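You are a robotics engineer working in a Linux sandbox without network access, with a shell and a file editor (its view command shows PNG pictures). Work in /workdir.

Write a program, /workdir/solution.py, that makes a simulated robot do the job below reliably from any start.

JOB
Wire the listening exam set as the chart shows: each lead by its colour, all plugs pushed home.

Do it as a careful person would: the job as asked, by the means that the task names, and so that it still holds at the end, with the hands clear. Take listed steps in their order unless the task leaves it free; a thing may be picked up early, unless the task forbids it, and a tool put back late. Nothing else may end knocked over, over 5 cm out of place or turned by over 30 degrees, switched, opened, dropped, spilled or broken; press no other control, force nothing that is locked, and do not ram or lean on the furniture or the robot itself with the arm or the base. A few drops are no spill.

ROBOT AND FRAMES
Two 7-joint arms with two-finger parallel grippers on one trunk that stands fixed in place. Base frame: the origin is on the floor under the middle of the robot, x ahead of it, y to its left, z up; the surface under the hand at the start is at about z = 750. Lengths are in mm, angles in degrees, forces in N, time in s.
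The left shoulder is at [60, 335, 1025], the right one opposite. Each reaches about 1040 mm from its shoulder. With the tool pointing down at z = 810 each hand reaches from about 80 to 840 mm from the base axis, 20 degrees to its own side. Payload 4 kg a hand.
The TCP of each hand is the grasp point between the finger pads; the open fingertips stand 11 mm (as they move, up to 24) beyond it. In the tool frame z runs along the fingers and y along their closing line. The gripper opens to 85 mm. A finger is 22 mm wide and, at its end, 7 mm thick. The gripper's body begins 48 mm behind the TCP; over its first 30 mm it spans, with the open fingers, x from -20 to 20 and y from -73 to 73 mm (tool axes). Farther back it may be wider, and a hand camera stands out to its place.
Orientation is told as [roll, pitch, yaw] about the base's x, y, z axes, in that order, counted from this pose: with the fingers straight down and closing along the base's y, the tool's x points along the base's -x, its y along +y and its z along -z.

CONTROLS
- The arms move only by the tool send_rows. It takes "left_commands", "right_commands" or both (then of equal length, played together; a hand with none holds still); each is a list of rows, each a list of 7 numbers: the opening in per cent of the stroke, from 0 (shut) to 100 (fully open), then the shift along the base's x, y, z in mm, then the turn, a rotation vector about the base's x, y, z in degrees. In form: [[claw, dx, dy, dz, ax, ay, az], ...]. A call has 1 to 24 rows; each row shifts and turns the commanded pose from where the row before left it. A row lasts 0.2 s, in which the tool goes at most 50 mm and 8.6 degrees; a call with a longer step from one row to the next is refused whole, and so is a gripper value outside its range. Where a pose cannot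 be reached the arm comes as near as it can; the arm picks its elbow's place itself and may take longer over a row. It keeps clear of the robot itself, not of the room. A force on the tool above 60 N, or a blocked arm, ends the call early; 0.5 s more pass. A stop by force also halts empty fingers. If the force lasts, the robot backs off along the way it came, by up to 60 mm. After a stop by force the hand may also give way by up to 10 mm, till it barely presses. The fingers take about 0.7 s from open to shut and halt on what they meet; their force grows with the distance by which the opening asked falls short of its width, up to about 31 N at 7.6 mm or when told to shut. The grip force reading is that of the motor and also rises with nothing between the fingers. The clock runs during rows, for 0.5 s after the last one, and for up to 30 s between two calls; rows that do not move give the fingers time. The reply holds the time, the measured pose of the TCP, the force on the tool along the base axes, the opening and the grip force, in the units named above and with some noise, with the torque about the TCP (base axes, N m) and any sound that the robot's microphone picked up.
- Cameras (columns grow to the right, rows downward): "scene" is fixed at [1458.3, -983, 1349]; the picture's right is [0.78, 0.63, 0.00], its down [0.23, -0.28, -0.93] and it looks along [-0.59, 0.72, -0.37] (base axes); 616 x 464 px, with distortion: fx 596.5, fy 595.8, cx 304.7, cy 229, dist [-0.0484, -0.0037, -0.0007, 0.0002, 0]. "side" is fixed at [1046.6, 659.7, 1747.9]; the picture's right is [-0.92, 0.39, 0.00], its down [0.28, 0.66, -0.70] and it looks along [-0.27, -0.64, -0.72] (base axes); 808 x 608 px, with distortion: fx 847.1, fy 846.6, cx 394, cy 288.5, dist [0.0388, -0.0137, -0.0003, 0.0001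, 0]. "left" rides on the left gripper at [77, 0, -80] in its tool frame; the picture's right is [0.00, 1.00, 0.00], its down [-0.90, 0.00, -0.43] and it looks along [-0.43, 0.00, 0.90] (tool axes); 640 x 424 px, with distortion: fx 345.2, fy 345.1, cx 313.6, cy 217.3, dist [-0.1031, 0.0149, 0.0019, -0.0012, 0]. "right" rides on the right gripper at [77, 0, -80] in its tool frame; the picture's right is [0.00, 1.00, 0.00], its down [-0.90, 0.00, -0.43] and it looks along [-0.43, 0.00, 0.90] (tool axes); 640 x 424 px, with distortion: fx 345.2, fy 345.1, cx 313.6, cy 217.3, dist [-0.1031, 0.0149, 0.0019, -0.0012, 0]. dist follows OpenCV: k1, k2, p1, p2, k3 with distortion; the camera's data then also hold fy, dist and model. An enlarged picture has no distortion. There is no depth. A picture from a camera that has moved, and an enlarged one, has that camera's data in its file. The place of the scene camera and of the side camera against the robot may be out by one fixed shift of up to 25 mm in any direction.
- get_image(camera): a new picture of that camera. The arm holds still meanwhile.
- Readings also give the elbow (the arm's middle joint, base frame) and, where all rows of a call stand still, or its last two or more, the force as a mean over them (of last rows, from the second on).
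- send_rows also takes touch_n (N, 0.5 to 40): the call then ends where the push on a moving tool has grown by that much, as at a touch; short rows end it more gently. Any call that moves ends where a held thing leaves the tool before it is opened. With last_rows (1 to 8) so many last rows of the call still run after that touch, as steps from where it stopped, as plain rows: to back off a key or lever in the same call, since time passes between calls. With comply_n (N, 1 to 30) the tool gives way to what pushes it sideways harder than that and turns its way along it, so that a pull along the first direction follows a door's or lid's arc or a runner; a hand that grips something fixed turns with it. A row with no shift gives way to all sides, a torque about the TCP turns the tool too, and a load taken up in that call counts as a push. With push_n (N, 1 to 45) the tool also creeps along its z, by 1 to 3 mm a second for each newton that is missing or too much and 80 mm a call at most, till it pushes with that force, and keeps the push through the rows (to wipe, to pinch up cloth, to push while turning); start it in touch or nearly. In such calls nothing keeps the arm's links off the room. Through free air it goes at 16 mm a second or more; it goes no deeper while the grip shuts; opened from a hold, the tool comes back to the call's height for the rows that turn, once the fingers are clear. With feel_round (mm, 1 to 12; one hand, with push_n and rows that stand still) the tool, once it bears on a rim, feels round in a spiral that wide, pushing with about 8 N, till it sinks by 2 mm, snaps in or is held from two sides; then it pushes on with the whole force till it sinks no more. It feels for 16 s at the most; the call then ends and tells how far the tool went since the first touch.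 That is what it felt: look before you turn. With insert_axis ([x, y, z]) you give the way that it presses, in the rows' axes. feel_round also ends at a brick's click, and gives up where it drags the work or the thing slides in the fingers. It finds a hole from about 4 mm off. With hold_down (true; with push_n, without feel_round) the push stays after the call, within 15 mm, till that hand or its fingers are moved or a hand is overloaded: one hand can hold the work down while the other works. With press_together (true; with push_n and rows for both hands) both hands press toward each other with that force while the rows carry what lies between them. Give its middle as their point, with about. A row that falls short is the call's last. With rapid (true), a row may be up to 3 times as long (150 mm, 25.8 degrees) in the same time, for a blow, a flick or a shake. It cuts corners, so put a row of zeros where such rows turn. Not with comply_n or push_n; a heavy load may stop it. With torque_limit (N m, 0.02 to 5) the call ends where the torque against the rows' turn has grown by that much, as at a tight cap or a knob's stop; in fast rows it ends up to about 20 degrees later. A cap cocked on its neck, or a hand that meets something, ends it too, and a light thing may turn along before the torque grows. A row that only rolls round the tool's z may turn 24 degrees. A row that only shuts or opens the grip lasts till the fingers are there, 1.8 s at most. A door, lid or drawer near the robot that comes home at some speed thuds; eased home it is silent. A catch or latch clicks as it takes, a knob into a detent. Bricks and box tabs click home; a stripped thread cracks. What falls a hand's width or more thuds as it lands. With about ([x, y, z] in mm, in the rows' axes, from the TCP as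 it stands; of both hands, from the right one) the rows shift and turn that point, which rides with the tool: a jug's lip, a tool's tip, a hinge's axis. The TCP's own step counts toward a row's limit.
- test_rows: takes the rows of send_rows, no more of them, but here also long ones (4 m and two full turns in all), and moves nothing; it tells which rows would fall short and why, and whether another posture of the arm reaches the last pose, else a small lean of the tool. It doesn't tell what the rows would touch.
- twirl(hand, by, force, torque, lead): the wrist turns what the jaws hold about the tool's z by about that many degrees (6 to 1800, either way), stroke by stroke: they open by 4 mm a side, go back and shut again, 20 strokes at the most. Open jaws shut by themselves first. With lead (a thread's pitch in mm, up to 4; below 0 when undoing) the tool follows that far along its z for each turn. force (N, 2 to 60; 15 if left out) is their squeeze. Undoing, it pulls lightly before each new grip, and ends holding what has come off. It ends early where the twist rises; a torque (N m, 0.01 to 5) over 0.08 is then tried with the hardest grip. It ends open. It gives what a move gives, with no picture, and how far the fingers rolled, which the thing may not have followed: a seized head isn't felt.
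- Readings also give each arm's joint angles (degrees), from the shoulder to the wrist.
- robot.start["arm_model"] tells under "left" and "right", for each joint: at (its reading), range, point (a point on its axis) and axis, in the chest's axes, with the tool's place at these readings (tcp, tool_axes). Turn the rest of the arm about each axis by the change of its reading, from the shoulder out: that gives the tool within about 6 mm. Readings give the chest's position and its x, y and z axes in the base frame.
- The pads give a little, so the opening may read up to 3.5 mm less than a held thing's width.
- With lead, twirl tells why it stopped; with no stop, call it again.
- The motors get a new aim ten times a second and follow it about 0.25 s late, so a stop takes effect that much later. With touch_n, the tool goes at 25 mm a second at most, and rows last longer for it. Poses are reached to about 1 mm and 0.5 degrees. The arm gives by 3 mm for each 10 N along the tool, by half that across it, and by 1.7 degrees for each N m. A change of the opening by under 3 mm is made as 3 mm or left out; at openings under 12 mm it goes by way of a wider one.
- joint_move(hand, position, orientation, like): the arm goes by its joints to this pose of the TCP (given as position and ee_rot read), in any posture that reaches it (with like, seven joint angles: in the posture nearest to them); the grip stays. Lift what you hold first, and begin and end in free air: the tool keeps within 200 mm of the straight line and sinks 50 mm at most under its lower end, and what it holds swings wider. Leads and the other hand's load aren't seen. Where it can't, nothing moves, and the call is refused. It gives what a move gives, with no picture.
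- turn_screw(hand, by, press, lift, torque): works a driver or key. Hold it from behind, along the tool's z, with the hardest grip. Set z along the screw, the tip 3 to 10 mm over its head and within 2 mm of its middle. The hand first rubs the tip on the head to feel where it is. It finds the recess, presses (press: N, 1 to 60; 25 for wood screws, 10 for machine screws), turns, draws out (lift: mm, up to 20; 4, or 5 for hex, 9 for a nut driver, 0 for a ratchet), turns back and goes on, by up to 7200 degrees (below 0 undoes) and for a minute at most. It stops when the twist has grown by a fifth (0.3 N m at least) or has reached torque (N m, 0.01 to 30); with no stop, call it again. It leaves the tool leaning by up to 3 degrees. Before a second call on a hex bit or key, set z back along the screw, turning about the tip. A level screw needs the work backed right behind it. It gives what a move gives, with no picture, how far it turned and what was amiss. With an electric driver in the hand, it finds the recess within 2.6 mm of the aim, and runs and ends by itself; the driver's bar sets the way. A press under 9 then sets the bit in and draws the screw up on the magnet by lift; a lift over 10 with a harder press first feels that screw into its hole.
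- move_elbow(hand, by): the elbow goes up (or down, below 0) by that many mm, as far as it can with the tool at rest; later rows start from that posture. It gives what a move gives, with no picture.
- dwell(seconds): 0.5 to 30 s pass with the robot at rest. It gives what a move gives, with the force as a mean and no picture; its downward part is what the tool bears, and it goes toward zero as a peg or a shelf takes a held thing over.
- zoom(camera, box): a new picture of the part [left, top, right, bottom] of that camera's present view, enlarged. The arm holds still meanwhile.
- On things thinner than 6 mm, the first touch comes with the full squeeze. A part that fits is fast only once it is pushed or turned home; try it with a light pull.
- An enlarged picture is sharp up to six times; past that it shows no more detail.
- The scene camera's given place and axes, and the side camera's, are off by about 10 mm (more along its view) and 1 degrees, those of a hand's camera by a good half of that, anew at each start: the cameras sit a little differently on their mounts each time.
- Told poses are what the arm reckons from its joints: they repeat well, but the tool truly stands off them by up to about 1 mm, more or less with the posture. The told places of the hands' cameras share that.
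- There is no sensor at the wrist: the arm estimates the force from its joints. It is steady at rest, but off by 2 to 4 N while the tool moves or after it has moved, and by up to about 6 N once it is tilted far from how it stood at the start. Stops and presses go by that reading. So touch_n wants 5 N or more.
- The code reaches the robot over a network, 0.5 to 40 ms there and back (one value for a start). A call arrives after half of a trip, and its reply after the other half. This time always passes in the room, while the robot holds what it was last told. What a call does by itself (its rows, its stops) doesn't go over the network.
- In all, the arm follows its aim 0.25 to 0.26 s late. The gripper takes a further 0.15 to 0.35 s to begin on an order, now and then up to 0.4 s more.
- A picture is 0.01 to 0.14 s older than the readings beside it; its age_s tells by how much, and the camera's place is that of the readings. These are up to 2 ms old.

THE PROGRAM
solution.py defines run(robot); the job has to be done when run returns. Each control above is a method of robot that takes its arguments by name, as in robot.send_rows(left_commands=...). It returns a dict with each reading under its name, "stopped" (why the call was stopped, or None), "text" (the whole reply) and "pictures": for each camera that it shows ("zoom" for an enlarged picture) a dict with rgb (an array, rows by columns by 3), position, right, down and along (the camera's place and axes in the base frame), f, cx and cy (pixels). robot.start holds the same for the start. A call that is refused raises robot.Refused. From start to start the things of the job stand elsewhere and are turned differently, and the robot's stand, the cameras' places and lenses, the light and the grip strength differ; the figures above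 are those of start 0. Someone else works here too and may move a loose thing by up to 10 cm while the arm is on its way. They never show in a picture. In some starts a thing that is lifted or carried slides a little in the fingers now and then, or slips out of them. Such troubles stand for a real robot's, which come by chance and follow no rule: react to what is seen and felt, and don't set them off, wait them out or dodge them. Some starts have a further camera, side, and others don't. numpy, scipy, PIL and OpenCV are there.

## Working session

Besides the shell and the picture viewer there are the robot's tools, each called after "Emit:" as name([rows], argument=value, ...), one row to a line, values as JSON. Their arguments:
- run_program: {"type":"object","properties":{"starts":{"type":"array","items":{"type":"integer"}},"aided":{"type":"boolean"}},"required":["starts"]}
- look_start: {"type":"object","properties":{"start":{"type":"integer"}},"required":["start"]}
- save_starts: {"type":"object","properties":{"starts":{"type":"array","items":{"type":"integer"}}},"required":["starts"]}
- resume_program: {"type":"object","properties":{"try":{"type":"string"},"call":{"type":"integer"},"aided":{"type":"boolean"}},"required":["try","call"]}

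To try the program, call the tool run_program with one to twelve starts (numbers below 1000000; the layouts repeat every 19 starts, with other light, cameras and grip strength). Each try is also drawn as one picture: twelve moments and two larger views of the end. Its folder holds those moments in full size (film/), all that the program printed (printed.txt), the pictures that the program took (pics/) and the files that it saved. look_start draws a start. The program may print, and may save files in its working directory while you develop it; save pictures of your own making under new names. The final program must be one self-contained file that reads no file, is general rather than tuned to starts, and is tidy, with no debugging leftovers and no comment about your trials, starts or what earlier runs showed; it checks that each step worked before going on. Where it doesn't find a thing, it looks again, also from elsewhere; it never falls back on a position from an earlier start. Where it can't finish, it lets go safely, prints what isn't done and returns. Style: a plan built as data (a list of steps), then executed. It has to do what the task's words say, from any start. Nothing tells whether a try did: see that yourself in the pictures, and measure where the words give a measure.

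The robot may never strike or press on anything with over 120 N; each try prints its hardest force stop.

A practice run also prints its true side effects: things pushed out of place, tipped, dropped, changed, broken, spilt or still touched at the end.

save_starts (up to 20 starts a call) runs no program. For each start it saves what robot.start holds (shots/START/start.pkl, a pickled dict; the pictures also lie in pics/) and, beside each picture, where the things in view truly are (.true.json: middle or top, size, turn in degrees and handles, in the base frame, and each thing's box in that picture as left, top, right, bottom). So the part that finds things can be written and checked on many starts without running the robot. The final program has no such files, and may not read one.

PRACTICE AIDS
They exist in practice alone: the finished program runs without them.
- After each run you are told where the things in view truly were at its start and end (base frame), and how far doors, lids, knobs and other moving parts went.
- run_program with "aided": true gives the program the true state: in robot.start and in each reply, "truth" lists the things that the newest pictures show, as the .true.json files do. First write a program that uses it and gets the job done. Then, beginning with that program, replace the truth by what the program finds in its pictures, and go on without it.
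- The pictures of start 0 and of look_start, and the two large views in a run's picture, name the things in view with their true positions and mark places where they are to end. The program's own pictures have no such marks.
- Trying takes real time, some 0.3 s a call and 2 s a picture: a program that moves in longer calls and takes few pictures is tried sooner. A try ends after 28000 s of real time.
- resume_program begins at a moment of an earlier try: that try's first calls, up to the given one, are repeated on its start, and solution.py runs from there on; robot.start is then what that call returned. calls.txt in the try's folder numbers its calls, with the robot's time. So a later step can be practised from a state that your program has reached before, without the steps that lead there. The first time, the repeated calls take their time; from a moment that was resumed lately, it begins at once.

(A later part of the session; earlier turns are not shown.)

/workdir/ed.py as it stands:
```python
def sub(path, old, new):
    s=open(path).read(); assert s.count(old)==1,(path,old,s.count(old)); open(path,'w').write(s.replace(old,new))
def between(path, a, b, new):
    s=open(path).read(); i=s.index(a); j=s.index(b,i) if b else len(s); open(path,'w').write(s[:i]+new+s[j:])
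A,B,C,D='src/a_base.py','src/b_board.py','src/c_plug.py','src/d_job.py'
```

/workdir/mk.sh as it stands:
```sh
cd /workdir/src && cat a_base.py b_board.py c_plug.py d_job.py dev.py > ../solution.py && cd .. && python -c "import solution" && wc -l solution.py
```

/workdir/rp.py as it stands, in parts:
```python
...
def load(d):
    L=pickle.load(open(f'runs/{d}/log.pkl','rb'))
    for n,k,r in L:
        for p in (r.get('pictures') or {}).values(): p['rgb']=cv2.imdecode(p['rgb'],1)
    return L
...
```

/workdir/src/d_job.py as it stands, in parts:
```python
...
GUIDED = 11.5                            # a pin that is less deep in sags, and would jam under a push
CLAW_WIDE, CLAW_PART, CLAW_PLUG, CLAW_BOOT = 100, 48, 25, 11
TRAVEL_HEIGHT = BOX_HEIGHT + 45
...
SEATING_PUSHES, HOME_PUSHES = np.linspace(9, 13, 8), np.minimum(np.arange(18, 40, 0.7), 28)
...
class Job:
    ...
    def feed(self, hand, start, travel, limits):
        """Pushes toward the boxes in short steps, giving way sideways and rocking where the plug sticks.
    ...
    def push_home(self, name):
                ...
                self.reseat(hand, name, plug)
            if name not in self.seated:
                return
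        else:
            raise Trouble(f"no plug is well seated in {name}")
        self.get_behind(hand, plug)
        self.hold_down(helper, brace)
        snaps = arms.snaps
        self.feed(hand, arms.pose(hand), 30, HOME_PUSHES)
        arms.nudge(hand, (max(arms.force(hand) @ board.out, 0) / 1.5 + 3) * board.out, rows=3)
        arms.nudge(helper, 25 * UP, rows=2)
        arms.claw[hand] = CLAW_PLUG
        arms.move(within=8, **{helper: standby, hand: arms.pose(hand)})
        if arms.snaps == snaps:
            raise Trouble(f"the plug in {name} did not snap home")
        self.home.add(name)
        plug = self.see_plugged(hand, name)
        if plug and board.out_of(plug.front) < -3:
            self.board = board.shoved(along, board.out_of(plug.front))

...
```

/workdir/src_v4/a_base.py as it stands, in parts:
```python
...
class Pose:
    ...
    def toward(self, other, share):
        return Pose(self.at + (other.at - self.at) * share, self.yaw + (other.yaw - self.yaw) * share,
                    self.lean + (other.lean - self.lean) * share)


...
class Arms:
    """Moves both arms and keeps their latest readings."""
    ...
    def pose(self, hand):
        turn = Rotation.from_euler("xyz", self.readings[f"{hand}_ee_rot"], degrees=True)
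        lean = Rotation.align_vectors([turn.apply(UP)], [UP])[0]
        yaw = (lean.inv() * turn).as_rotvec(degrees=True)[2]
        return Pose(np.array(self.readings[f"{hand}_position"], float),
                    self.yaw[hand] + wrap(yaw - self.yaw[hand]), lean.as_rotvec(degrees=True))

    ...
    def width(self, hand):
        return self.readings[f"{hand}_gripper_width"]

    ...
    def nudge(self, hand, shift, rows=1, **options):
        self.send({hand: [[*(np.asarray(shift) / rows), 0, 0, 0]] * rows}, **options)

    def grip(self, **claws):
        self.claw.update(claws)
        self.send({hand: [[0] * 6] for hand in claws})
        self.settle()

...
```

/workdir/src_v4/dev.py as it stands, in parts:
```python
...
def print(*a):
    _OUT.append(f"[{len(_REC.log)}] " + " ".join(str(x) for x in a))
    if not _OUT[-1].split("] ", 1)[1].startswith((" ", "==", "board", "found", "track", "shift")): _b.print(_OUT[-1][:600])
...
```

Emit:
run_program(starts=[1000,1001,1002,1003,1004,1005,1006,1007,1008,1009,1010,1011], aided=false)

```text
start 1000: the program ran to its end; ended at 895 s after 892 calls; force stops 0; side effects: none; picture: runs/018_start1000/film.png
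truly, at the start (base frame, mm): grey lead middle [744.0, -110.0, 757.0]; grey plug middle [744.0, -320.0, 761.0], turned -178.0 degrees; grey plug middle [744.0, 100.0, 761.0], turned -2.0 degrees; red lead middle [642.0, -85.0, 757.0]; red plug middle [642.0, -295.0, 761.0], turned -4.0 degrees; red plug middle [642.0, 125.0, 761.0], turned -108.0 degrees; yellow lead middle [812.0, -120.0, 757.0]; yellow plug middle [812.0, -330.0, 762.0], turned -95.0 degrees; yellow plug middle [812.0, 90.0, 761.0], turned -2.0 degrees; green lead middle [710.0, -75.0, 757.0]; green plug middle [710.0, -285.0, 761.0], turned -8.0 degrees; green plug middle [710.0, 135.0, 762.0], turned -104.0 degrees; blue lead middle [778.0, -90.0, 757.0]; blue plug middle [778.0, -300.0, 761.0], turned -178.0 degrees; blue plug middle [778.0, 120.0, 761.0], turned -2.0 degrees; white lead middle [676.0, -125.0, 757.0]
truly, at the end (base frame, mm): grey lead middle [698.0, -189.0, 772.0]; grey plug middle [583.0, -225.0, 791.0], turned 94.0 degrees; grey plug middle [582.0, -160.0, 791.0], turned 88.0 degrees; red lead middle [656.0, -279.0, 777.0]; red plug middle [581.0, -430.0, 791.0], turned 92.0 degrees; red plug middle [583.0, -128.0, 791.0], turned 86.0 degrees; yellow lead middle [678.0, -221.0, 779.0]; yellow plug middle [582.0, -350.0, 791.0], turned 96.0 degrees; yellow plug middle [582.0, -96.0, 791.0], turned 88.0 degrees; green lead middle [696.0, 7.0, 772.0]; green plug middle [582.0, -64.0, 791.0], turned -92.0 degrees; green plug middle [583.0, 70.0, 791.0], turned -88.0 degrees; blue lead middle [692.0, 62.0, 775.0]; blue plug middle [583.0, -32.0, 791.0], turned 97.0 degrees; blue plug middle [583.0, 150.0, 791.0], turned 87.0 degrees; white lead middle [683.0, 116.0,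 773.0]
[893] All twelve plugs are home.

start 1001: the program ran to its end; ended at 867 s after 904 calls; force stops 0; side effects: none; picture: runs/018_start1001/film.png
truly, at the start (base frame, mm): grey lead middle [744.0, -110.0, 757.0]; grey plug middle [744.0, -320.0, 761.0], turned -178.0 degrees; grey plug middle [744.0, 100.0, 761.0], turned -2.0 degrees; red lead middle [642.0, -85.0, 757.0]; red plug middle [642.0, -295.0, 761.0], turned -4.0 degrees; red plug middle [642.0, 125.0, 761.0], turned -108.0 degrees; yellow lead middle [812.0, -120.0, 757.0]; yellow plug middle [812.0, -330.0, 762.0], turned -95.0 degrees; yellow plug middle [812.0, 90.0, 761.0], turned -2.0 degrees; green lead middle [710.0, -75.0, 757.0]; green plug middle [710.0, -285.0, 761.0], turned -8.0 degrees; green plug middle [710.0, 135.0, 762.0], turned -104.0 degrees; blue lead middle [778.0, -90.0, 757.0]; blue plug middle [778.0, -300.0, 761.0], turned -178.0 degrees; blue plug middle [778.0, 120.0, 761.0], turned -2.0 degrees; white lead middle [676.0, -125.0, 757.0]
truly, at the end (base frame, mm): grey lead middle [698.0, -189.0, 772.0]; grey plug middle [583.0, -225.0, 791.0], turned -107.0 degrees; grey plug middle [582.0, -160.0, 791.0], turned 88.0 degrees; red lead middle [656.0, -279.0, 777.0]; red plug middle [582.0, -430.0, 791.0], turned 95.0 degrees; red plug middle [583.0, -128.0, 791.0], turned 87.0 degrees; yellow lead middle [679.0, -222.0, 779.0]; yellow plug middle [582.0, -350.0, 791.0], turned 94.0 degrees; yellow plug middle [583.0, -96.0, 791.0], turned 88.0 degrees; green lead middle [696.0, 7.0, 772.0]; green plug middle [582.0, -64.0, 791.0], turned -92.0 degrees; green plug middle [583.0, 70.0, 791.0], turned -87.0 degrees; blue lead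 middle [691.0, 62.0, 775.0]; blue plug middle [582.0, -32.0, 791.0], turned 104.0 degrees; blue plug middle [582.0, 150.0, 791.0], turned 88.0 degrees; white lead middle [683.0, 117.0, 773.0]
[905] All twelve plugs are home.

start 1002: the program ran to its end; ended at 902 s after 895 calls; force stops 0; side effects: none; picture: runs/018_start1002/film.png
truly, at the start (base frame, mm): grey lead middle [744.0, -110.0, 757.0]; grey plug middle [744.0, -320.0, 761.0], turned -178.0 degrees; grey plug middle [744.0, 100.0, 761.0], turned -2.0 degrees; red lead middle [642.0, -85.0, 757.0]; red plug middle [642.0, -295.0, 761.0], turned -4.0 degrees; red plug middle [642.0, 125.0, 761.0], turned -108.0 degrees; yellow lead middle [812.0, -120.0, 757.0]; yellow plug middle [812.0, -330.0, 762.0], turned -95.0 degrees; yellow plug middle [812.0, 90.0, 761.0], turned -2.0 degrees; green lead middle [710.0, -75.0, 757.0]; green plug middle [710.0, -285.0, 761.0], turned -8.0 degrees; green plug middle [710.0, 135.0, 762.0], turned -104.0 degrees; blue lead middle [778.0, -90.0, 757.0]; blue plug middle [778.0, -300.0, 761.0], turned -178.0 degrees; blue plug middle [778.0, 120.0, 761.0], turned -2.0 degrees; white lead middle [676.0, -125.0, 757.0]
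truly, at the end (base frame, mm): grey lead middle [698.0, -189.0, 772.0]; grey plug middle [582.0, -225.0, 791.0], turned -99.0 degrees; grey plug middle [583.0, -160.0, 791.0], turned 88.0 degrees; red lead middle [656.0, -279.0, 777.0]; red plug middle [582.0, -430.0, 791.0], turned 105.0 degrees; red plug middle [582.0, -128.0, 791.0], turned 82.0 degrees; yellow lead middle [679.0, -222.0, 779.0]; yellow plug middle [582.0, -350.0, 791.0], turned 94.0 degrees; yellow plug middle [584.0, -96.0, 791.0], turned 89.0 degrees; green lead middle [696.0, 8.0, 772.0]; green plug middle [583.0, -64.0, 791.0], turned -92.0 degrees; green plug middle [582.0, 70.0, 791.0], turned -78.0 degrees; blue lead middle [692.0, 62.0, 774.0]; blue plug middle [584.0, -32.0, 791.0], turned 102.0 degrees; blue plug middle [582.0, 150.0, 791.0], turned 87.0 degrees; white lead middle [683.0, 117.0, 773.0]
[896] All twelve plugs are home.

start 1003: the program ran to its end; ended at 866 s after 894 calls; force stops 0; side effects: none; picture: runs/018_start1003/film.png
truly, at the start (base frame, mm): grey lead middle [744.0, -110.0, 757.0]; grey plug middle [744.0, -320.0, 761.0], turned -178.0 degrees; grey plug middle [744.0, 100.0, 761.0], turned -2.0 degrees; red lead middle [642.0, -85.0, 757.0]; red plug middle [642.0, -295.0, 761.0], turned -4.0 degrees; red plug middle [642.0, 125.0, 761.0], turned -108.0 degrees; yellow lead middle [812.0, -120.0, 757.0]; yellow plug middle [812.0, -330.0, 762.0], turned -95.0 degrees; yellow plug middle [812.0, 90.0, 761.0], turned -2.0 degrees; green lead middle [710.0, -75.0, 757.0]; green plug middle [710.0, -285.0, 761.0], turned -8.0 degrees; green plug middle [710.0, 135.0, 762.0], turned -104.0 degrees; blue lead middle [778.0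, -90.0, 757.0]; blue plug middle [778.0, -300.0, 761.0], turned -178.0 degrees; blue plug middle [778.0, 120.0, 761.0], turned -2.0 degrees; white lead middle [676.0, -125.0, 757.0]
truly, at the end (base frame, mm): grey lead middle [699.0, -189.0, 772.0]; grey plug middle [582.0, -225.0, 791.0], turned -94.0 degrees; grey plug middle [583.0, -160.0, 791.0], turned 89.0 degrees; red lead middle [657.0, -279.0, 777.0]; red plug middle [582.0, -430.0, 791.0], turned -126.0 degrees; red plug middle [583.0, -128.0, 791.0], turned 87.0 degrees; yellow lead middle [679.0, -221.0, 780.0]; yellow plug middle [583.0, -350.0, 791.0], turned 93.0 degrees; yellow plug middle [583.0, -96.0, 791.0], turned 89.0 degrees; green lead middle [695.0, 8.0, 772.0]; green plug middle [583.0, -64.0, 791.0], turned -92.0 degrees; green plug middle [582.0, 70.0, 791.0], turned -88.0 degrees; blue lead middle [692.0, 62.0, 775.0]; blue plug middle [582.0, -32.0, 791.0], turned -93.0 degrees; blue plug middle [582.0, 150.0, 791.0], turned -80.0 degrees; white lead middle [683.0, 117.0, 773.0]
[895] All twelve plugs are home.

start 1004: the program ran to its end; ended at 885 s after 907 calls; force stops 0; side effects: none; picture: runs/018_start1004/film.png
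truly, at the start (base frame, mm): grey lead middle [744.0, -110.0, 757.0]; grey plug middle [744.0, -320.0, 761.0], turned -178.0 degrees; grey plug middle [744.0, 100.0, 761.0], turned -2.0 degrees; red lead middle [642.0, -85.0, 757.0]; red plug middle [642.0, -295.0, 761.0], turned -4.0 degrees; red plug middle [642.0, 125.0, 761.0], turned -108.0 degrees; yellow lead middle [812.0, -120.0, 757.0]; yellow plug middle [812.0, -330.0, 762.0], turned -95.0 degrees; yellow plug middle [812.0, 90.0, 761.0], turned -2.0 degrees; green lead middle [710.0, -75.0, 757.0]; green plug middle [710.0, -285.0, 761.0], turned -8.0 degrees; green plug middle [710.0, 135.0, 762.0], turned -104.0 degrees; blue lead middle [778.0, -90.0, 757.0]; blue plug middle [778.0, -300.0, 761.0], turned -178.0 degrees; blue plug middle [778.0, 120.0, 761.0], turned -2.0 degrees; white lead middle [676.0, -125.0, 757.0]
truly, at the end (base frame, mm): grey lead middle [699.0, -189.0, 772.0]; grey plug middle [582.0, -225.0, 791.0], turned -104.0 degrees; grey plug middle [583.0, -160.0, 791.0], turned 88.0 degrees; red lead middle [657.0, -279.0, 777.0]; red plug middle [583.0, -430.0, 791.0], turned 126.0 degrees; red plug middle [583.0, -128.0, 791.0], turned 87.0 degrees; yellow lead middle [679.0, -221.0, 779.0]; yellow plug middle [582.0, -350.0, 791.0], turned 131.0 degrees; yellow plug middle [583.0, -96.0, 791.0], turned 87.0 degrees; green lead middle [695.0, 8.0, 772.0]; green plug middle [582.0, -64.0, 791.0], turned -91.0 degrees; green plug middle [582.0, 70.0, 791.0], turned 73.0 degrees; blue lead middle [691.0, 62.0, 775.0]; blue plug middle [582.0, -32.0, 791.0], turned 93.0 degrees; blue plug middle [582.0, 150.0, 791.0], turned 87.0 degrees; white lead middle [682.0, 117.0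, 773.0]
[908] All twelve plugs are home.

start 1005: the program ran to its end; ended at 866 s after 878 calls; force stops 0; side effects: none; picture: runs/018_start1005/film.png
truly, at the start (base frame, mm): grey lead middle [744.0, -110.0, 757.0]; grey plug middle [744.0, -320.0, 761.0], turned -178.0 degrees; grey plug middle [744.0, 100.0, 761.0], turned -2.0 degrees; red lead middle [642.0, -85.0, 757.0]; red plug middle [642.0, -295.0, 761.0], turned -4.0 degrees; red plug middle [642.0, 125.0, 761.0], turned -108.0 degrees; yellow lead middle [812.0, -120.0, 757.0]; yellow plug middle [812.0, -330.0, 762.0], turned -95.0 degrees; yellow plug middle [812.0, 90.0, 761.0], turned -2.0 degrees; green lead middle [710.0, -75.0, 757.0]; green plug middle [710.0, -285.0, 761.0], turned -8.0 degrees; green plug middle [710.0, 135.0, 762.0], turned -104.0 degrees; blue lead middle [778.0, -90.0, 757.0]; blue plug middle [778.0, -300.0, 761.0], turned -178.0 degrees; blue plug middle [778.0, 120.0, 761.0], turned -2.0 degrees; white lead middle [676.0, -125.0, 757.0]
truly, at the end (base frame, mm): grey lead middle [697.0, -189.0, 772.0]; grey plug middle [581.0, -225.0, 791.0], turned -99.0 degrees; grey plug middle [581.0, -160.0, 791.0], turned 87.0 degrees; red lead middle [655.0, -279.0, 777.0]; red plug middle [581.0, -430.0, 791.0], turned -132.0 degrees; red plug middle [582.0, -128.0, 791.0], turned 84.0 degrees; yellow lead middle [678.0, -221.0, 779.0]; yellow plug middle [581.0, -350.0, 791.0], turned 93.0 degrees; yellow plug middle [583.0, -96.0, 791.0], turned 86.0 degrees; green lead middle [695.0, 8.0, 772.0]; green plug middle [582.0, -64.0, 791.0], turned -92.0 degrees; green plug middle [582.0, 70.0, 791.0], turned -84.0 degrees; blue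 lead middle [692.0, 61.0, 775.0]; blue plug middle [582.0, -32.0, 791.0], turned -116.0 degrees; blue plug middle [583.0, 150.0, 791.0], turned 86.0 degrees; white lead middle [682.0, 116.0, 773.0]
[879] All twelve plugs are home.

start 1006: the program ran to its end; ended at 852 s after 874 calls; force stops 0; side effects: none; picture: runs/018_start1006/film.png
truly, at the start (base frame, mm): grey lead middle [744.0, -110.0, 757.0]; grey plug middle [744.0, -320.0, 761.0], turned -178.0 degrees; grey plug middle [744.0, 100.0, 761.0], turned -2.0 degrees; red lead middle [642.0, -85.0, 757.0]; red plug middle [642.0, -295.0, 761.0], turned -4.0 degrees; red plug middle [642.0, 125.0, 761.0], turned -108.0 degrees; yellow lead middle [812.0, -120.0, 757.0]; yellow plug middle [812.0, -330.0, 762.0], turned -95.0 degrees; yellow plug middle [812.0, 90.0, 761.0], turned -2.0 degrees; green lead middle [710.0, -75.0, 757.0]; green plug middle [710.0, -285.0, 761.0], turned -8.0 degrees; green plug middle [710.0, 135.0, 762.0], turned -104.0 degrees; blue lead middle [778.0, -90.0, 757.0]; blue plug middle [778.0, -300.0, 761.0], turned -178.0 degrees; blue plug middle [778.0, 120.0, 761.0], turned -2.0 degrees; white lead middle [676.0, -125.0, 757.0]
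truly, at the end (base frame, mm): grey lead middle [699.0, -188.0, 772.0]; grey plug middle [583.0, -225.0, 791.0], turned 133.0 degrees; grey plug middle [583.0, -160.0, 791.0], turned 89.0 degrees; red lead middle [656.0, -279.0, 777.0]; red plug middle [582.0, -430.0, 791.0], turned -97.0 degrees; red plug middle [582.0, -128.0, 791.0], turned 87.0 degrees; yellow lead middle [678.0, -222.0, 779.0]; yellow plug middle [583.0, -350.0, 791.0], turned 95.0 degrees; yellow plug middle [582.0, -96.0, 791.0], turned 89.0 degrees; green lead middle [696.0, 7.0, 772.0]; green plug middle [582.0, -64.0, 791.0], turned -92.0 degrees; green plug middle [583.0, 70.0, 791.0], turned -87.0 degrees; blue lead middle [692.0, 62.0, 775.0]; blue plug middle [582.0, -32.0, 791.0], turned -105.0 degrees; blue plug middle [582.0, 150.0, 791.0], turned 87.0 degrees; white lead middle [683.0, 117.0, 773.0]
[875] All twelve plugs are home.

start 1007: the program ran to its end; ended at 866 s after 874 calls; force stops 0; side effects: none; picture: runs/018_start1007/film.png
truly, at the start (base frame, mm): grey lead middle [744.0, -110.0, 757.0]; grey plug middle [744.0, -320.0, 761.0], turned -178.0 degrees; grey plug middle [744.0, 100.0, 761.0], turned -2.0 degrees; red lead middle [642.0, -85.0, 757.0]; red plug middle [642.0, -295.0, 761.0], turned -4.0 degrees; red plug middle [642.0, 125.0, 761.0], turned -108.0 degrees; yellow lead middle [812.0, -120.0, 757.0]; yellow plug middle [812.0, -330.0, 762.0], turned -95.0 degrees; yellow plug middle [812.0, 90.0, 761.0], turned -2.0 degrees; green lead middle [710.0, -75.0, 757.0]; green plug middle [710.0, -285.0, 761.0], turned -8.0 degrees; green plug middle [710.0, 135.0, 762.0], turned -104.0 degrees; blue lead middle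 [778.0, -90.0, 757.0]; blue plug middle [778.0, -300.0, 761.0], turned -178.0 degrees; blue plug middle [778.0, 120.0, 761.0], turned -2.0 degrees; white lead middle [676.0, -125.0, 757.0]
truly, at the end (base frame, mm): grey lead middle [691.0, -199.0, 772.0]; grey plug middle [574.0, -236.0, 791.0], turned -152.0 degrees; grey plug middle [575.0, -171.0, 791.0], turned 88.0 degrees; red lead middle [649.0, -290.0, 777.0]; red plug middle [576.0, -441.0, 791.0], turned 99.0 degrees; red plug middle [574.0, -139.0, 791.0], turned 85.0 degrees; yellow lead middle [671.0, -232.0, 779.0]; yellow plug middle [574.0, -361.0, 791.0], turned 92.0 degrees; yellow plug middle [575.0, -107.0, 791.0], turned 89.0 degrees; green lead middle [687.0, -3.0, 772.0]; green plug middle [574.0, -75.0, 791.0], turned -92.0 degrees; green plug middle [574.0, 59.0, 791.0], turned -88.0 degrees; blue lead middle [684.0, 51.0, 775.0]; blue plug middle [574.0, -43.0, 791.0], turned 109.0 degrees; blue plug middle [575.0, 139.0, 791.0], turned 87.0 degrees; white lead middle [675.0, 106.0, 772.0]
[875] All twelve plugs are home.

start 1008: the program ran to its end; ended at 899 s after 908 calls; force stops 0; side effects: none; picture: runs/018_start1008/film.png
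truly, at the start (base frame, mm): grey lead middle [746.0, -110.0, 757.0]; grey plug middle [744.0, -320.0, 761.0], turned -179.0 degrees; grey plug middle [749.0, 100.0, 761.0], turned -3.0 degrees; red lead middle [645.0, -84.0, 757.0]; red plug middle [642.0, -294.0, 761.0], turned -5.0 degrees; red plug middle [647.0, 126.0, 761.0], turned -109.0 degrees; yellow lead middle [814.0, -121.0, 757.0]; yellow plug middle [812.0, -331.0, 762.0], turned -96.0 degrees; yellow plug middle [817.0, 89.0, 761.0], turned -3.0 degrees; green lead middle [713.0, -75.0, 757.0]; green plug middle [710.0, -285.0, 761.0], turned -9.0 degrees; green plug middle [715.0, 135.0, 762.0], turned -105.0 degrees; blue lead middle [781.0, -91.0, 757.0]; blue plug middle [778.0, -301.0, 761.0], turned -179.0 degrees; blue plug middle [783.0, 119.0, 761.0], turned -3.0 degrees; white lead middle [678.0, -124.0, 757.0]
truly, at the end (base frame, mm): grey lead middle [699.0, -189.0, 772.0]; grey plug middle [582.0, -225.0, 791.0], turned -120.0 degrees; grey plug middle [583.0, -160.0, 791.0], turned 89.0 degrees; red lead middle [656.0, -279.0, 777.0]; red plug middle [582.0, -430.0, 791.0], turned 156.0 degrees; red plug middle [582.0, -128.0, 791.0], turned 80.0 degrees; yellow lead middle [678.0, -221.0, 779.0]; yellow plug middle [582.0, -350.0, 791.0], turned 95.0 degrees; yellow plug middle [582.0, -96.0, 791.0], turned 88.0 degrees; green lead middle [695.0, 8.0, 772.0]; green plug middle [582.0, -64.0, 791.0], turned -92.0 degrees; green plug middle [582.0, 70.0, 791.0], turned -88.0 degrees; blue lead middle [691.0, 62.0, 775.0]; blue plug middle [582.0, -32.0, 791.0], turned 112.0 degrees; blue plug middle [582.0, 150.0, 791.0], turned 87.0 degrees; white lead middle [682.0, 117.0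, 773.0]
[909] All twelve plugs are home.

start 1009: the program ran to its end; ended at 860 s after 867 calls; force stops 0; side effects: none; picture: runs/018_start1009/film.png
truly, at the start (base frame, mm): grey lead middle [744.0, -110.0, 757.0]; grey plug middle [744.0, -320.0, 761.0], turned -178.0 degrees; grey plug middle [744.0, 100.0, 761.0], turned -2.0 degrees; red lead middle [642.0, -85.0, 757.0]; red plug middle [642.0, -295.0, 761.0], turned -4.0 degrees; red plug middle [642.0, 125.0, 761.0], turned -108.0 degrees; yellow lead middle [812.0, -120.0, 757.0]; yellow plug middle [812.0, -330.0, 762.0], turned -95.0 degrees; yellow plug middle [812.0, 90.0, 761.0], turned -2.0 degrees; green lead middle [710.0, -75.0, 757.0]; green plug middle [710.0, -285.0, 761.0], turned -8.0 degrees; green plug middle [710.0, 135.0, 762.0], turned -104.0 degrees; blue lead middle [778.0, -90.0, 757.0]; blue plug middle [778.0, -300.0, 761.0], turned -178.0 degrees; blue plug middle [778.0, 120.0, 761.0], turned -2.0 degrees; white lead middle [676.0, -125.0, 757.0]
truly, at the end (base frame, mm): grey lead middle [691.0, -198.0, 772.0]; grey plug middle [575.0, -236.0, 791.0], turned 109.0 degrees; grey plug middle [575.0, -170.0, 791.0], turned 89.0 degrees; red lead middle [649.0, -289.0, 777.0]; red plug middle [577.0, -440.0, 791.0], turned -96.0 degrees; red plug middle [574.0, -139.0, 791.0], turned 84.0 degrees; yellow lead middle [672.0, -231.0, 779.0]; yellow plug middle [577.0, -360.0, 791.0], turned 96.0 degrees; yellow plug middle [575.0, -107.0, 791.0], turned 89.0 degrees; green lead middle [686.0, -2.0, 772.0]; green plug middle [574.0, -75.0, 791.0], turned -92.0 degrees; green plug middle [573.0, 60.0, 791.0], turned -86.0 degrees; blue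 lead middle [682.0, 52.0, 775.0]; blue plug middle [574.0, -42.0, 791.0], turned -103.0 degrees; blue plug middle [572.0, 139.0, 791.0], turned 87.0 degrees; white lead middle [672.0, 107.0, 772.0]
[868] All twelve plugs are home.

start 1010: the program ran to its end; ended at 941 s after 926 calls; force stops 0; side effects: none; picture: runs/018_start1010/film.png
truly, at the start (base frame, mm): grey lead middle [797.0, -61.0, 757.0]; grey plug middle [798.0, -271.0, 761.0], turned -178.0 degrees; grey plug middle [797.0, 149.0, 761.0], turned -2.0 degrees; red lead middle [695.0, -37.0, 757.0]; red plug middle [696.0, -247.0, 761.0], turned -4.0 degrees; red plug middle [694.0, 173.0, 761.0], turned -108.0 degrees; yellow lead middle [865.0, -71.0, 757.0]; yellow plug middle [866.0, -281.0, 762.0], turned -95.0 degrees; yellow plug middle [865.0, 139.0, 761.0], turned -2.0 degrees; green lead middle [763.0, -27.0, 757.0]; green plug middle [764.0, -237.0, 761.0], turned -8.0 degrees; green plug middle [762.0, 183.0, 762.0], turned -104.0 degrees; blue lead middle [831.0, -41.0, 757.0]; blue plug middle [832.0, -251.0, 761.0], turned -178.0 degrees; blue plug middle [830.0, 169.0, 761.0], turned -2.0 degrees; white lead middle [729.0, -77.0, 757.0]
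truly, at the end (base frame, mm): grey lead middle [742.0, -137.0, 773.0]; grey plug middle [626.0, -174.0, 791.0], turned 145.0 degrees; grey plug middle [626.0, -109.0, 791.0], turned 90.0 degrees; red lead middle [701.0, -228.0, 777.0]; red plug middle [628.0, -379.0, 791.0], turned -129.0 degrees; red plug middle [626.0, -77.0, 791.0], turned 87.0 degrees; yellow lead middle [723.0, -170.0, 780.0]; yellow plug middle [629.0, -299.0, 791.0], turned 92.0 degrees; yellow plug middle [625.0, -45.0, 791.0], turned 90.0 degrees; green lead middle [738.0, 59.0, 772.0]; green plug middle [626.0, -13.0, 791.0], turned -93.0 degrees; green plug middle [624.0, 121.0, 791.0], turned 84.0 degrees; blue lead middle [733.0, 114.0, 775.0]; blue plug middle [625.0, 19.0, 791.0], turned 92.0 degrees; blue plug middle [623.0, 201.0, 791.0], turned 89.0 degrees; white lead middle [724.0, 163.0, 774.0]
[201] a plug has slipped out of the fingers
[927] All twelve plugs are home.

start 1011: the program ran to its end; ended at 936 s after 910 calls; force stops 0; side effects: none; picture: runs/018_start1011/film.png
truly, at the start (base frame, mm): grey lead middle [794.0, -110.0, 757.0]; grey plug middle [794.0, -320.0, 761.0], turned -178.0 degrees; grey plug middle [794.0, 100.0, 761.0], turned -2.0 degrees; red lead middle [692.0, -85.0, 757.0]; red plug middle [692.0, -295.0, 761.0], turned -4.0 degrees; red plug middle [692.0, 125.0, 761.0], turned -108.0 degrees; yellow lead middle [862.0, -120.0, 757.0]; yellow plug middle [862.0, -330.0, 762.0], turned -95.0 degrees; yellow plug middle [862.0, 90.0, 761.0], turned -2.0 degrees; green lead middle [760.0, -75.0, 757.0]; green plug middle [760.0, -285.0, 761.0], turned -8.0 degrees; green plug middle [760.0, 135.0, 762.0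], turned -104.0 degrees; blue lead middle [828.0, -90.0, 757.0]; blue plug middle [828.0, -300.0, 761.0], turned -178.0 degrees; blue plug middle [828.0, 120.0, 761.0], turned -2.0 degrees; white lead middle [726.0, -125.0, 757.0]
truly, at the end (base frame, mm): grey lead middle [745.0, -211.0, 773.0]; grey plug middle [628.0, -245.0, 791.0], turned 102.0 degrees; grey plug middle [630.0, -180.0, 791.0], turned 89.0 degrees; red lead middle [702.0, -300.0, 777.0]; red plug middle [626.0, -449.0, 791.0], turned 95.0 degrees; red plug middle [629.0, -148.0, 791.0], turned 88.0 degrees; yellow lead middle [726.0, -242.0, 780.0]; yellow plug middle [628.0, -369.0, 791.0], turned 92.0 degrees; yellow plug middle [631.0, -116.0, 791.0], turned 89.0 degrees; green lead middle [745.0, -14.0, 772.0]; green plug middle [631.0, -84.0, 791.0], turned -92.0 degrees; green plug middle [633.0, 50.0, 791.0], turned 87.0 degrees; blue lead middle [741.0, 41.0, 774.0]; blue plug middle [630.0, -52.0, 791.0], turned 91.0 degrees; blue plug middle [632.0, 130.0, 791.0], turned 88.0 degrees; white lead middle [732.0, 96.0, 771.0]
[911] All twelve plugs are home.
```

```bash
cd /workdir; grep -n -B22 -A22 "slipped" runs/018_start1010/dbg.txt | cut -c1-230; for s in $(seq 1000 1011); do echo $s $(grep -c " feed" runs/018_start$s/dbg.txt) $(grep -c " feed 1" runs/018_start$s/dbg.txt) $(grep -c "not seen" runs/018_start$s/dbg.txt) $(grep -c "socket .* False" runs/018_start$s/dbg.txt) $(grep -c " hover" runs/018_start$s/dbg.txt); done
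```

```text
16-[84]  held left [-21.3   0.   19.1] -0.5 narrow [0.  0.1 0.5] 0.4 0.7 wide [-2.  -0.2  2.5] 1.6 0.0
17-[84]  socket AMPLIFIER 1 True [-0.1 -0.1  0. ]
18-[87]  socket AMPLIFIER 1 True [ 0.  -0.4  0. ]
19-[101]  feed 0 14.0 [-0.6 -1.1  0.1] 0:0 2:-0 4:0 6:1 8:1 10:1 12:2 14:2 15:4 16:6 18:6 20:6 21:7 22:8
20-[104]  plugged AMPLIFIER 1 [11.4  0.2 -1. ] 0.6 2.0 0.8
21-[104] == push home at AMPLIFIER 1 135.1
22-[110]  plugged AMPLIFIER 1 [12.3  0.1 -0.9] 0.5 1.5 0.7
23-[127]  feed 1 8.6 [-16.1   3.7  37. ] 0:0 1:-0 2:2 2:5 3:8 4:10 4:12 5:14 9:12 10:12 13:11 15:12
24-[132]  plugged AMPLIFIER 1 [-0.2 -0.3 -0.5] 0.8 1.0 0.8
25-[132] == push home at DESK A 164.0
26-[138]  plugged DESK A [12.2  0.2 -1.7] 1.6 1.3 0.7
27-[158]  feed 1 9.7 [-16.6   8.7  33.9] 0:0 2:1 2:3 3:7 4:7 5:9 5:13 5:15 6:17 6:17 8:15 10:15 12:15 13:16 16:16
28-[164]  plugged DESK A [-2.7 -0.4 -2. ] 1.2 2.0 0.7
29-[164] shift green [   0.6 -120.    -0. ] 120.0
30-[171]  hover right [ 0.5  0.3 -0.3] 761.4 -0.2 0.6 0
31-[172]  hover left [ 0.  -0.1 -0.2] 762.9 0.9 0.6 0
32-[174]  down ('right', array([ 0.5, -0.3,  0.2]), np.float64(0.7)) ('left', array([-0.1, -0.5, -0.5]), np.float64(2.1))
33-[181] == plug in the white lead 216.3
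34-[187] track [620.9 -49.3 791. ] 0.7 8 set()
35-[192]  hover right [-0.3 -0.9 -1.9] 762.7 0.8 0.8 0
36-[193]  hover left [-1.1 -1.4 -4. ] 763.5 -0.9 0.7 0
37-[195]  down ('right', array([-0.8, -0.2, -0.4]), np.float64(0.0)) ('left', array([-0.4, -0.1,  0.1]), np.float64(-0.1))
38:[201] a plug has slipped out of the fingers
39-[209]  held right [-20.4   0.   17.5] -0.8 narrow [-1.   0.1  0.2] -0.4 0.7 wide [-1.   0.1  0.2] -0.4 0.001
40-[209]  socket AMPLIFIER 5 True [ 0.3 -0.4  0. ]
41-[212]  socket AMPLIFIER 5 True [-0.1 -0.1  0. ]
42-[225]  feed 0 13.7 [0.6 0.6 0.6] -0:0 2:0 4:0 6:0 8:-0 9:1 12:-0 14:0 15:3 16:5 18:5 20:5 22:6
43-[228]  plugged AMPLIFIER 5 [12.6  0.1 -0.2] 0.9 0.5 0.8
44-[234] track [621.3 -49.3 791. ] 0.6 3 set()
45-[238] found {'white': [(757, 187, 765, 104, 0.64)]}
46-[244]  hover left [ 0.3 -1.  -0.8] 763.9 -0.0 0.7 0
47-[246]  down ('left', array([-0.2, -0.7, -1.2]), np.float64(0.4))
48-[256]  held left [-21.6  -0.   17.8] -0.1 narrow [-0.2  0.2  0.5] 0.2 0.7 wide [-1.9 -0.1  2.2] 1.4 -0.009
49-[256]  socket DESK E True [-0.7 -0.4  0. ]
50-[259]  socket DESK E True [-0.6 -0.2  0. ]
51-[274]  feed 0 13.7 [ 0.4 -1.8  0.4] -0:0 2:0 4:-0 6:-0 7:0 10:-1 11:0 14:2 15:3 16:5 16:6 18:6 20:7 21:7 22:8
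52-[277]  plugged DESK E [10.9  0.1 -0.1] 0.7 0.9 0.7
53-[277] == push home at AMPLIFIER 5 320.3
54-[283]  plugged AMPLIFIER 5 [13.   0.1  0.4] 1.1 0.1 0.8
55-[304]  feed 1 10.1 [-18.3   2.8  37.4] 0:0 1:-0 3:0 4:3 4:6 5:7 6:9 6:12 6:13 7:16 7:18 9:15 10:16 13:17 15:17 16:18
56-[309]  plugged AMPLIFIER 5 [ 0.4  0.2 -0.2] 1.4 -0.0 0.8
57-[309] == push home at DESK E 352.2
58-[315]  plugged DESK E [11.3  0.   0.3] 0.3 0.2 0.7
59-[332]  feed 1 10.1 [-16.9  -5.2  35.3] 0:0 2:-0 4:1 4:4 5:6 5:9 6:10 8:9 10:10 12:10 14:10 16:10
60-[338]  plugged DESK E [-0.9 -0.2 -0.3] 0.2 0.7 0.7
1000 24 12 0 0 14
1001 24 12 0 0 14
1002 24 12 0 0 14
1003 24 12 0 0 14
1004 24 12 0 0 14
1005 24 12 0 0 14
1006 24 12 0 0 14
1007 24 12 0 0 14
1008 24 12 0 0 14
1009 24 12 0 0 14
1010 24 12 0 0 17
1011 24 12 0 0 16
```

View /workdir/runs/018_start1010/film.png

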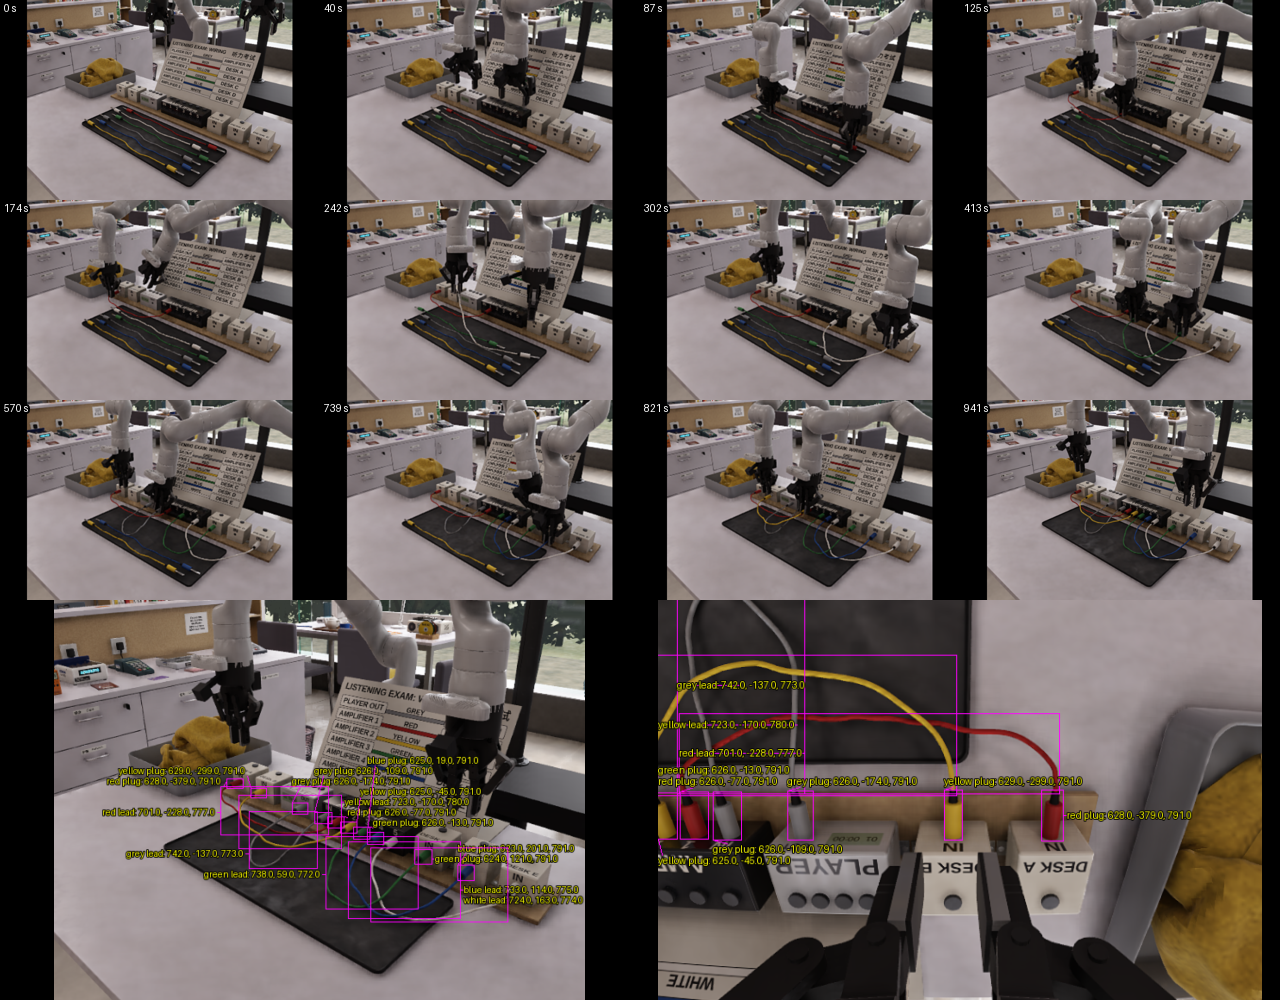

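```bash
cd /workdir; grep -A3 "push home at AMPLIFIER [2345]" runs/018_start1002/dbg.txt | cut -c1-260; python - <<'E'
import pickle,re
L=pickle.load(open('runs/018_start1002/log.pkl','rb'))
print(set(re.sub(r'[-\d.]+','#',l) for n,k,r in L for l in r.get('text','').split('\n') if 'sound' in l or 'snap' in l or 'heard' in l))
L=pickle.load(open('runs/018_start1010/log.pkl','rb'))
for i in range(195,203):
    n,k,r=L[i]; print(i,n,r.get('stopped'),r.get('left_gripper_width'),r.get('left_position'),[l for l in r['text'].split('\n') if 'sound' in l or 'heard' in l])
E
```

```text
[253] == push home at AMPLIFIER 5 285.8
[259]  plugged AMPLIFIER 5 [13.5 -0.1  0.1] 0.6 0.2 0.8
[278]  feed 1 9.4 [-20.4   4.2  38.7] 0:0 1:-0 3:-0 4:2 5:4 6:7 7:8 7:10 10:9 11:10 13:10 15:9 16:10 18:12
[283]  plugged AMPLIFIER 5 [ 0.  -0.2 -0.4] 0.8 -0.9 0.7
--
[389] == push home at AMPLIFIER 3 416.4
[395]  plugged AMPLIFIER 3 [12.8 -0.7 -1.1] -0.2 1.3 0.7
[417]  feed 1 9.0 [-18.4   5.3  38.8] 0:0 1:0 3:1 3:3 4:7 4:9 5:11 5:13 5:17 6:17 6:17 6:18 7:19 10:17 12:16 14:16 15:16
[422]  plugged AMPLIFIER 3 [-0.6 -0.5 -1.8] 0.6 -0.4 0.6
--
[655] == push home at AMPLIFIER 4 671.0
[661]  plugged AMPLIFIER 4 [12.2 -0.  -0.4] -0.1 0.8 0.8
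[687]  feed 1 9.0 [-20.    3.5  37.3] 0:0 1:-0 3:2 3:4 3:6 4:10 4:13 5:15 5:17 5:18 5:18 5:20 6:19 6:21 6:21 6:22 6:22 6:24 8:19 13:18 15:18
[692]  plugged AMPLIFIER 4 [ 1.1 -0.3 -1.3] 0.7 -2.6 0.6
--
[794] == push home at AMPLIFIER 2 802.1
[800]  plugged AMPLIFIER 2 [13.5 -0.2 -0.3] -0.4 0.7 0.8
[823]  feed 1 9.4 [-19.    6.1  37.6] 0:0 2:1 3:1 4:4 4:7 5:8 6:9 6:12 6:14 7:16 7:18 7:17 8:18 8:20 11:16 12:17 14:16 16:16
[828]  plugged AMPLIFIER 2 [ 0.3 -0.1 -1.4] 0.2 -0.8 0.7
{'heard: snap'}
195 send_rows None 13.7 [727.2, 115.2, 782.8] []
196 dwell None 13.7 [727.2, 115.2, 782.8] []
197 send_rows None 13.7 [728.3, 115.0, 798.0] []
198 send_rows None 13.7 [727.2, 105.9, 899.5] []
199 send_rows stopped in row 6 (left hand): the held thing left the tool; the commanded pose is now the measured one 0.0 [725.9, 165.7, 902.6] ['heard: thud']
200 send_rows None 0.0 [722.0, 282.1, 906.7] []
201 send_rows None 20.9 [721.8, 282.2, 905.4] []
202 dwell None 20.9 [721.8, 282.2, 905.4] []
```

```bash
cd /workdir; sed -n 683,692p runs/018_start1002/calls.txt | cut -c1-220; python - <<'E'
import pickle
L=pickle.load(open('runs/018_start1002/log.pkl','rb'))
for i in range(682,690):
    n,k,r=L[i]; print(i,n,r['clock'],r.get('right_position'),r.get('right_force'),'snap' in r['text'],k.get('right_commands'))
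E
cp solution.py /tmp/dev_keep.py
cat > solution.py <<'E'
def run(robot):
    def show(r):
        p = robot.get_image(camera="scene")
        q = robot.get_image(camera="right")
        T = p.get("truth", []) + q.get("truth", [])
        print(r["right_position"], r["right_force"], "snap" in r["text"], sorted({(t["name"], *t["centre"]) for t in T if t["name"] == "blue plug"}))
    show(robot.start)
    for _ in range(5):
        show(robot.send_rows(right_commands=[[11, -1.0, 0, 0, 0, 0, 0]]))
    show(robot.send_rows(right_commands=[[11, 6.0, 0, 0, 0, 0, 0]] * 3))
    show(robot.dwell(seconds=2))
E
```

```text
683 697.7 s send_rows
684 698.4 s send_rows
685 699.1 s send_rows
686 699.9 s send_rows
687 701.0 s send_rows
688 702.0 s send_rows
689 704.0 s send_rows
690 705.0 s dwell
691 705.1 s zoom
692 706.1 s send_rows
682 send_rows 696.9 [628.0, -32.4, 803.6] [21.6, -1.3, -0.1] False [[11.0, -0.6004610556919392, -1.8449535827832768, -0.024999999999999994, 0.0003054316886988445, 0.06999934253504056, 0.06999998223066127]]
683 send_rows 697.7 [627.9, -32.6, 804.4] [23.7, -0.7, -2.2] False [[11.0, -1.0663427861848547, 0.1803870019438161, 1.625, 0.07030475636144493, 0.06969389313924894, 0.06993887793750549]]
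684 send_rows 698.4 [626.5, -32.1, 803.9] [18.3, -1.9, 0.4] False [[11.0, -0.13306499716599873, 0.4702166350115477, -2.1099999999999524, 0.07061024129573516, 0.1396932176879201, 0.06999991115323748]]
685 send_rows 699.1 [621.2, -31.6, 803.0] [17.1, -1.5, 0.8] False [[11.0, -2.0000904182763612, -0.17902941768004316, 0.25, 0.07061024129573516, 0.1396932176879201, 0.06999991115323748]]
686 send_rows 699.9 [619.6, -31.4, 803.0] [17.3, -1.4, 1.5] True [[11.0, -2.0001096985578997, -0.21731202876884953, 0.5600000000000318, 0.06999932513534425, -0.2800004990290107, -0.28036530989595465]]
687 send_rows 701.0 [622.3, -30.1, 799.1] [0.1, -4.3, 1.6] False [[11.0, 4.844600027436225, -0.002439887191959008, 0.0, 0.0, 0.0, 0.0], [11.0, 4.844600027436225, -0.002439887191959008, 0.0, 0.0, 0.0, 0.0], [11.0, 4.844600027436225, -0.002439887191959008, 0.0, 0.0, 0.0, 0.0]]
688 send_rows 702.0 [623.6, -29.7, 798.5] [0.4, -3.4, 0.4] False None
689 send_rows 704.0 [623.3, -29.8, 798.9] [0.5, -0.6, -0.1] False [[25.0, 0.0, 0.0, 0.0, 0.0, 0.0, 0.0], [25.0, 0.0, 0.0, 0.0, 0.0, 0.0, 0.0], [25.0, 0.0, 0.0, 0.0, 0.0, 0.0, 0.0]]
```

Emit:
resume_program(try="018_start1002", call=686, aided=true)

```text
start 1002: the program ran to its end; ended at 708 s after 23 calls; force stops 0; side effects: exam board is still touched; exam blue lead a is still touched; picture: runs/019_start1002/film.png
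truly, at the start (base frame, mm): grey lead middle [744.0, -110.0, 757.0]; grey plug middle [744.0, -320.0, 761.0], turned -178.0 degrees; grey plug middle [744.0, 100.0, 761.0], turned -2.0 degrees; red lead middle [642.0, -85.0, 757.0]; red plug middle [642.0, -295.0, 761.0], turned -4.0 degrees; red plug middle [642.0, 125.0, 761.0], turned -108.0 degrees; yellow lead middle [812.0, -120.0, 757.0]; yellow plug middle [812.0, -330.0, 762.0], turned -95.0 degrees; yellow plug middle [812.0, 90.0, 761.0], turned -2.0 degrees; green lead middle [710.0, -75.0, 757.0]; green plug middle [710.0, -285.0, 761.0], turned -8.0 degrees; green plug middle [710.0, 135.0, 762.0], turned -104.0 degrees; blue lead middle [778.0, -90.0, 757.0]; blue plug middle [778.0, -300.0, 761.0], turned -178.0 degrees; blue plug middle [778.0, 120.0, 761.0], turned -2.0 degrees; white lead middle [676.0, -125.0, 757.0]
truly, at the end (base frame, mm): grey lead middle [699.0, -189.0, 773.0]; grey plug middle [582.0, -225.0, 791.0], turned -98.0 degrees; grey plug middle [583.0, -160.0, 791.0], turned 88.0 degrees; red lead middle [656.0, -279.0, 777.0]; red plug middle [582.0, -430.0, 791.0], turned 107.0 degrees; red plug middle [582.0, -128.0, 791.0], turned 81.0 degrees; yellow lead middle [812.0, -120.0, 757.0]; yellow plug middle [812.0, -330.0, 762.0], turned -121.0 degrees; yellow plug middle [812.0, 90.0, 761.0], turned -6.0 degrees; green lead middle [696.0, 8.0, 772.0]; green plug middle [583.0, -64.0, 791.0], turned -92.0 degrees; green plug middle [582.0, 70.0, 791.0], turned -77.0 degrees; blue lead middle [698.0, 60.0, 774.0]; blue plug middle [582.0, -32.0, 791.0], turned 103.0 degrees; blue plug middle [595.0, 150.0, 790.0], turned 78.0 degrees; white lead middle [683.0, 117.0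, 773.0]
[619.7, -31.5, 803.0] [17.3, -1.4, 1.5] True [('blue plug', 584.0, -32.0, 791.0), ('blue plug', 595.0, 150.0, 790.0)]
[618.4, -31.6, 802.6] [17.6, -0.8, 1.1] False [('blue plug', 583.0, -32.0, 791.0), ('blue plug', 595.0, 150.0, 790.0)]
[618.1, -31.6, 802.6] [17.3, -1.1, 1.6] False [('blue plug', 582.0, -32.0, 791.0), ('blue plug', 595.0, 150.0, 790.0)]
[618.0, -31.6, 802.8] [20.1, -0.7, 0.6] False [('blue plug', 582.0, -32.0, 791.0), ('blue plug', 595.0, 150.0, 790.0)]
[618.0, -31.6, 803.0] [19.8, -0.7, 1.3] False [('blue plug', 582.0, -32.0, 791.0), ('blue plug', 595.0, 150.0, 790.0)]
[618.0, -31.9, 803.6] [22.6, 0.0, -0.5] False [('blue plug', 582.0, -32.0, 791.0), ('blue plug', 595.0, 150.0, 790.0)]
[620.7, -30.3, 799.3] [-1.1, -3.5, -0.1] False [('blue plug', 582.0, -32.0, 791.0), ('blue plug', 595.0, 150.0, 790.0)]
[621.2, -29.8, 799.3] [-0.6, -3.5, -0.7] False [('blue plug', 582.0, -32.0, 791.0), ('blue plug', 595.0, 150.0, 790.0)]
```

```bash
cd /workdir; python - <<'E'
from ed import *
sub(D,'''        self.feed(hand, arms.pose(hand), 30, HOME_PUSHES)
''','''        self.feed(hand, arms.pose(hand), 30, HOME_PUSHES)
        if arms.snaps > snaps:
            arms.nudge(hand, -FOLLOW_THROUGH * board.out, rows=4)
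''')
sub(D,'''CLAW_WIDE, CLAW_PART''','''FOLLOW_THROUGH = 3.5                     # the snap comes a little before the bottom of the socket
CLAW_WIDE, CLAW_PART''')
E
cat > src/inject.py <<'E'

_travel = Arms.travel
def _faulty(self, goals, step):
    if not hasattr(self, 'dice'):
        self.dice = np.random.default_rng(int(abs(np.sum(self.robot.start['left_position'])) * 10)); self.drops = 0
    holding = [h for h in goals if self.claw[h] == 0 and 12 < self.width(h) < 15.5]
    if holding and self.drops < 3 and self.dice.random() < 0.04:
        hand = holding[self.dice.integers(len(holding))]; share = self.dice.random(); self.drops += 1
        _travel(self, {h: self.pose(h).toward(g, share) for h, g in goals.items()}, step)
        print("DROP", hand, np.round(self.pose(hand).at), _tb.extract_stack()[-3].name)
        self.grip(**{hand: 30}); self.grip(**{hand: 0})
        return
    _travel(self, goals, step)
Arms.travel = _faulty
E
sh mk.sh; cat src/inject.py >> solution.py; python -c "import solution"
```

```text
1282 solution.py
```

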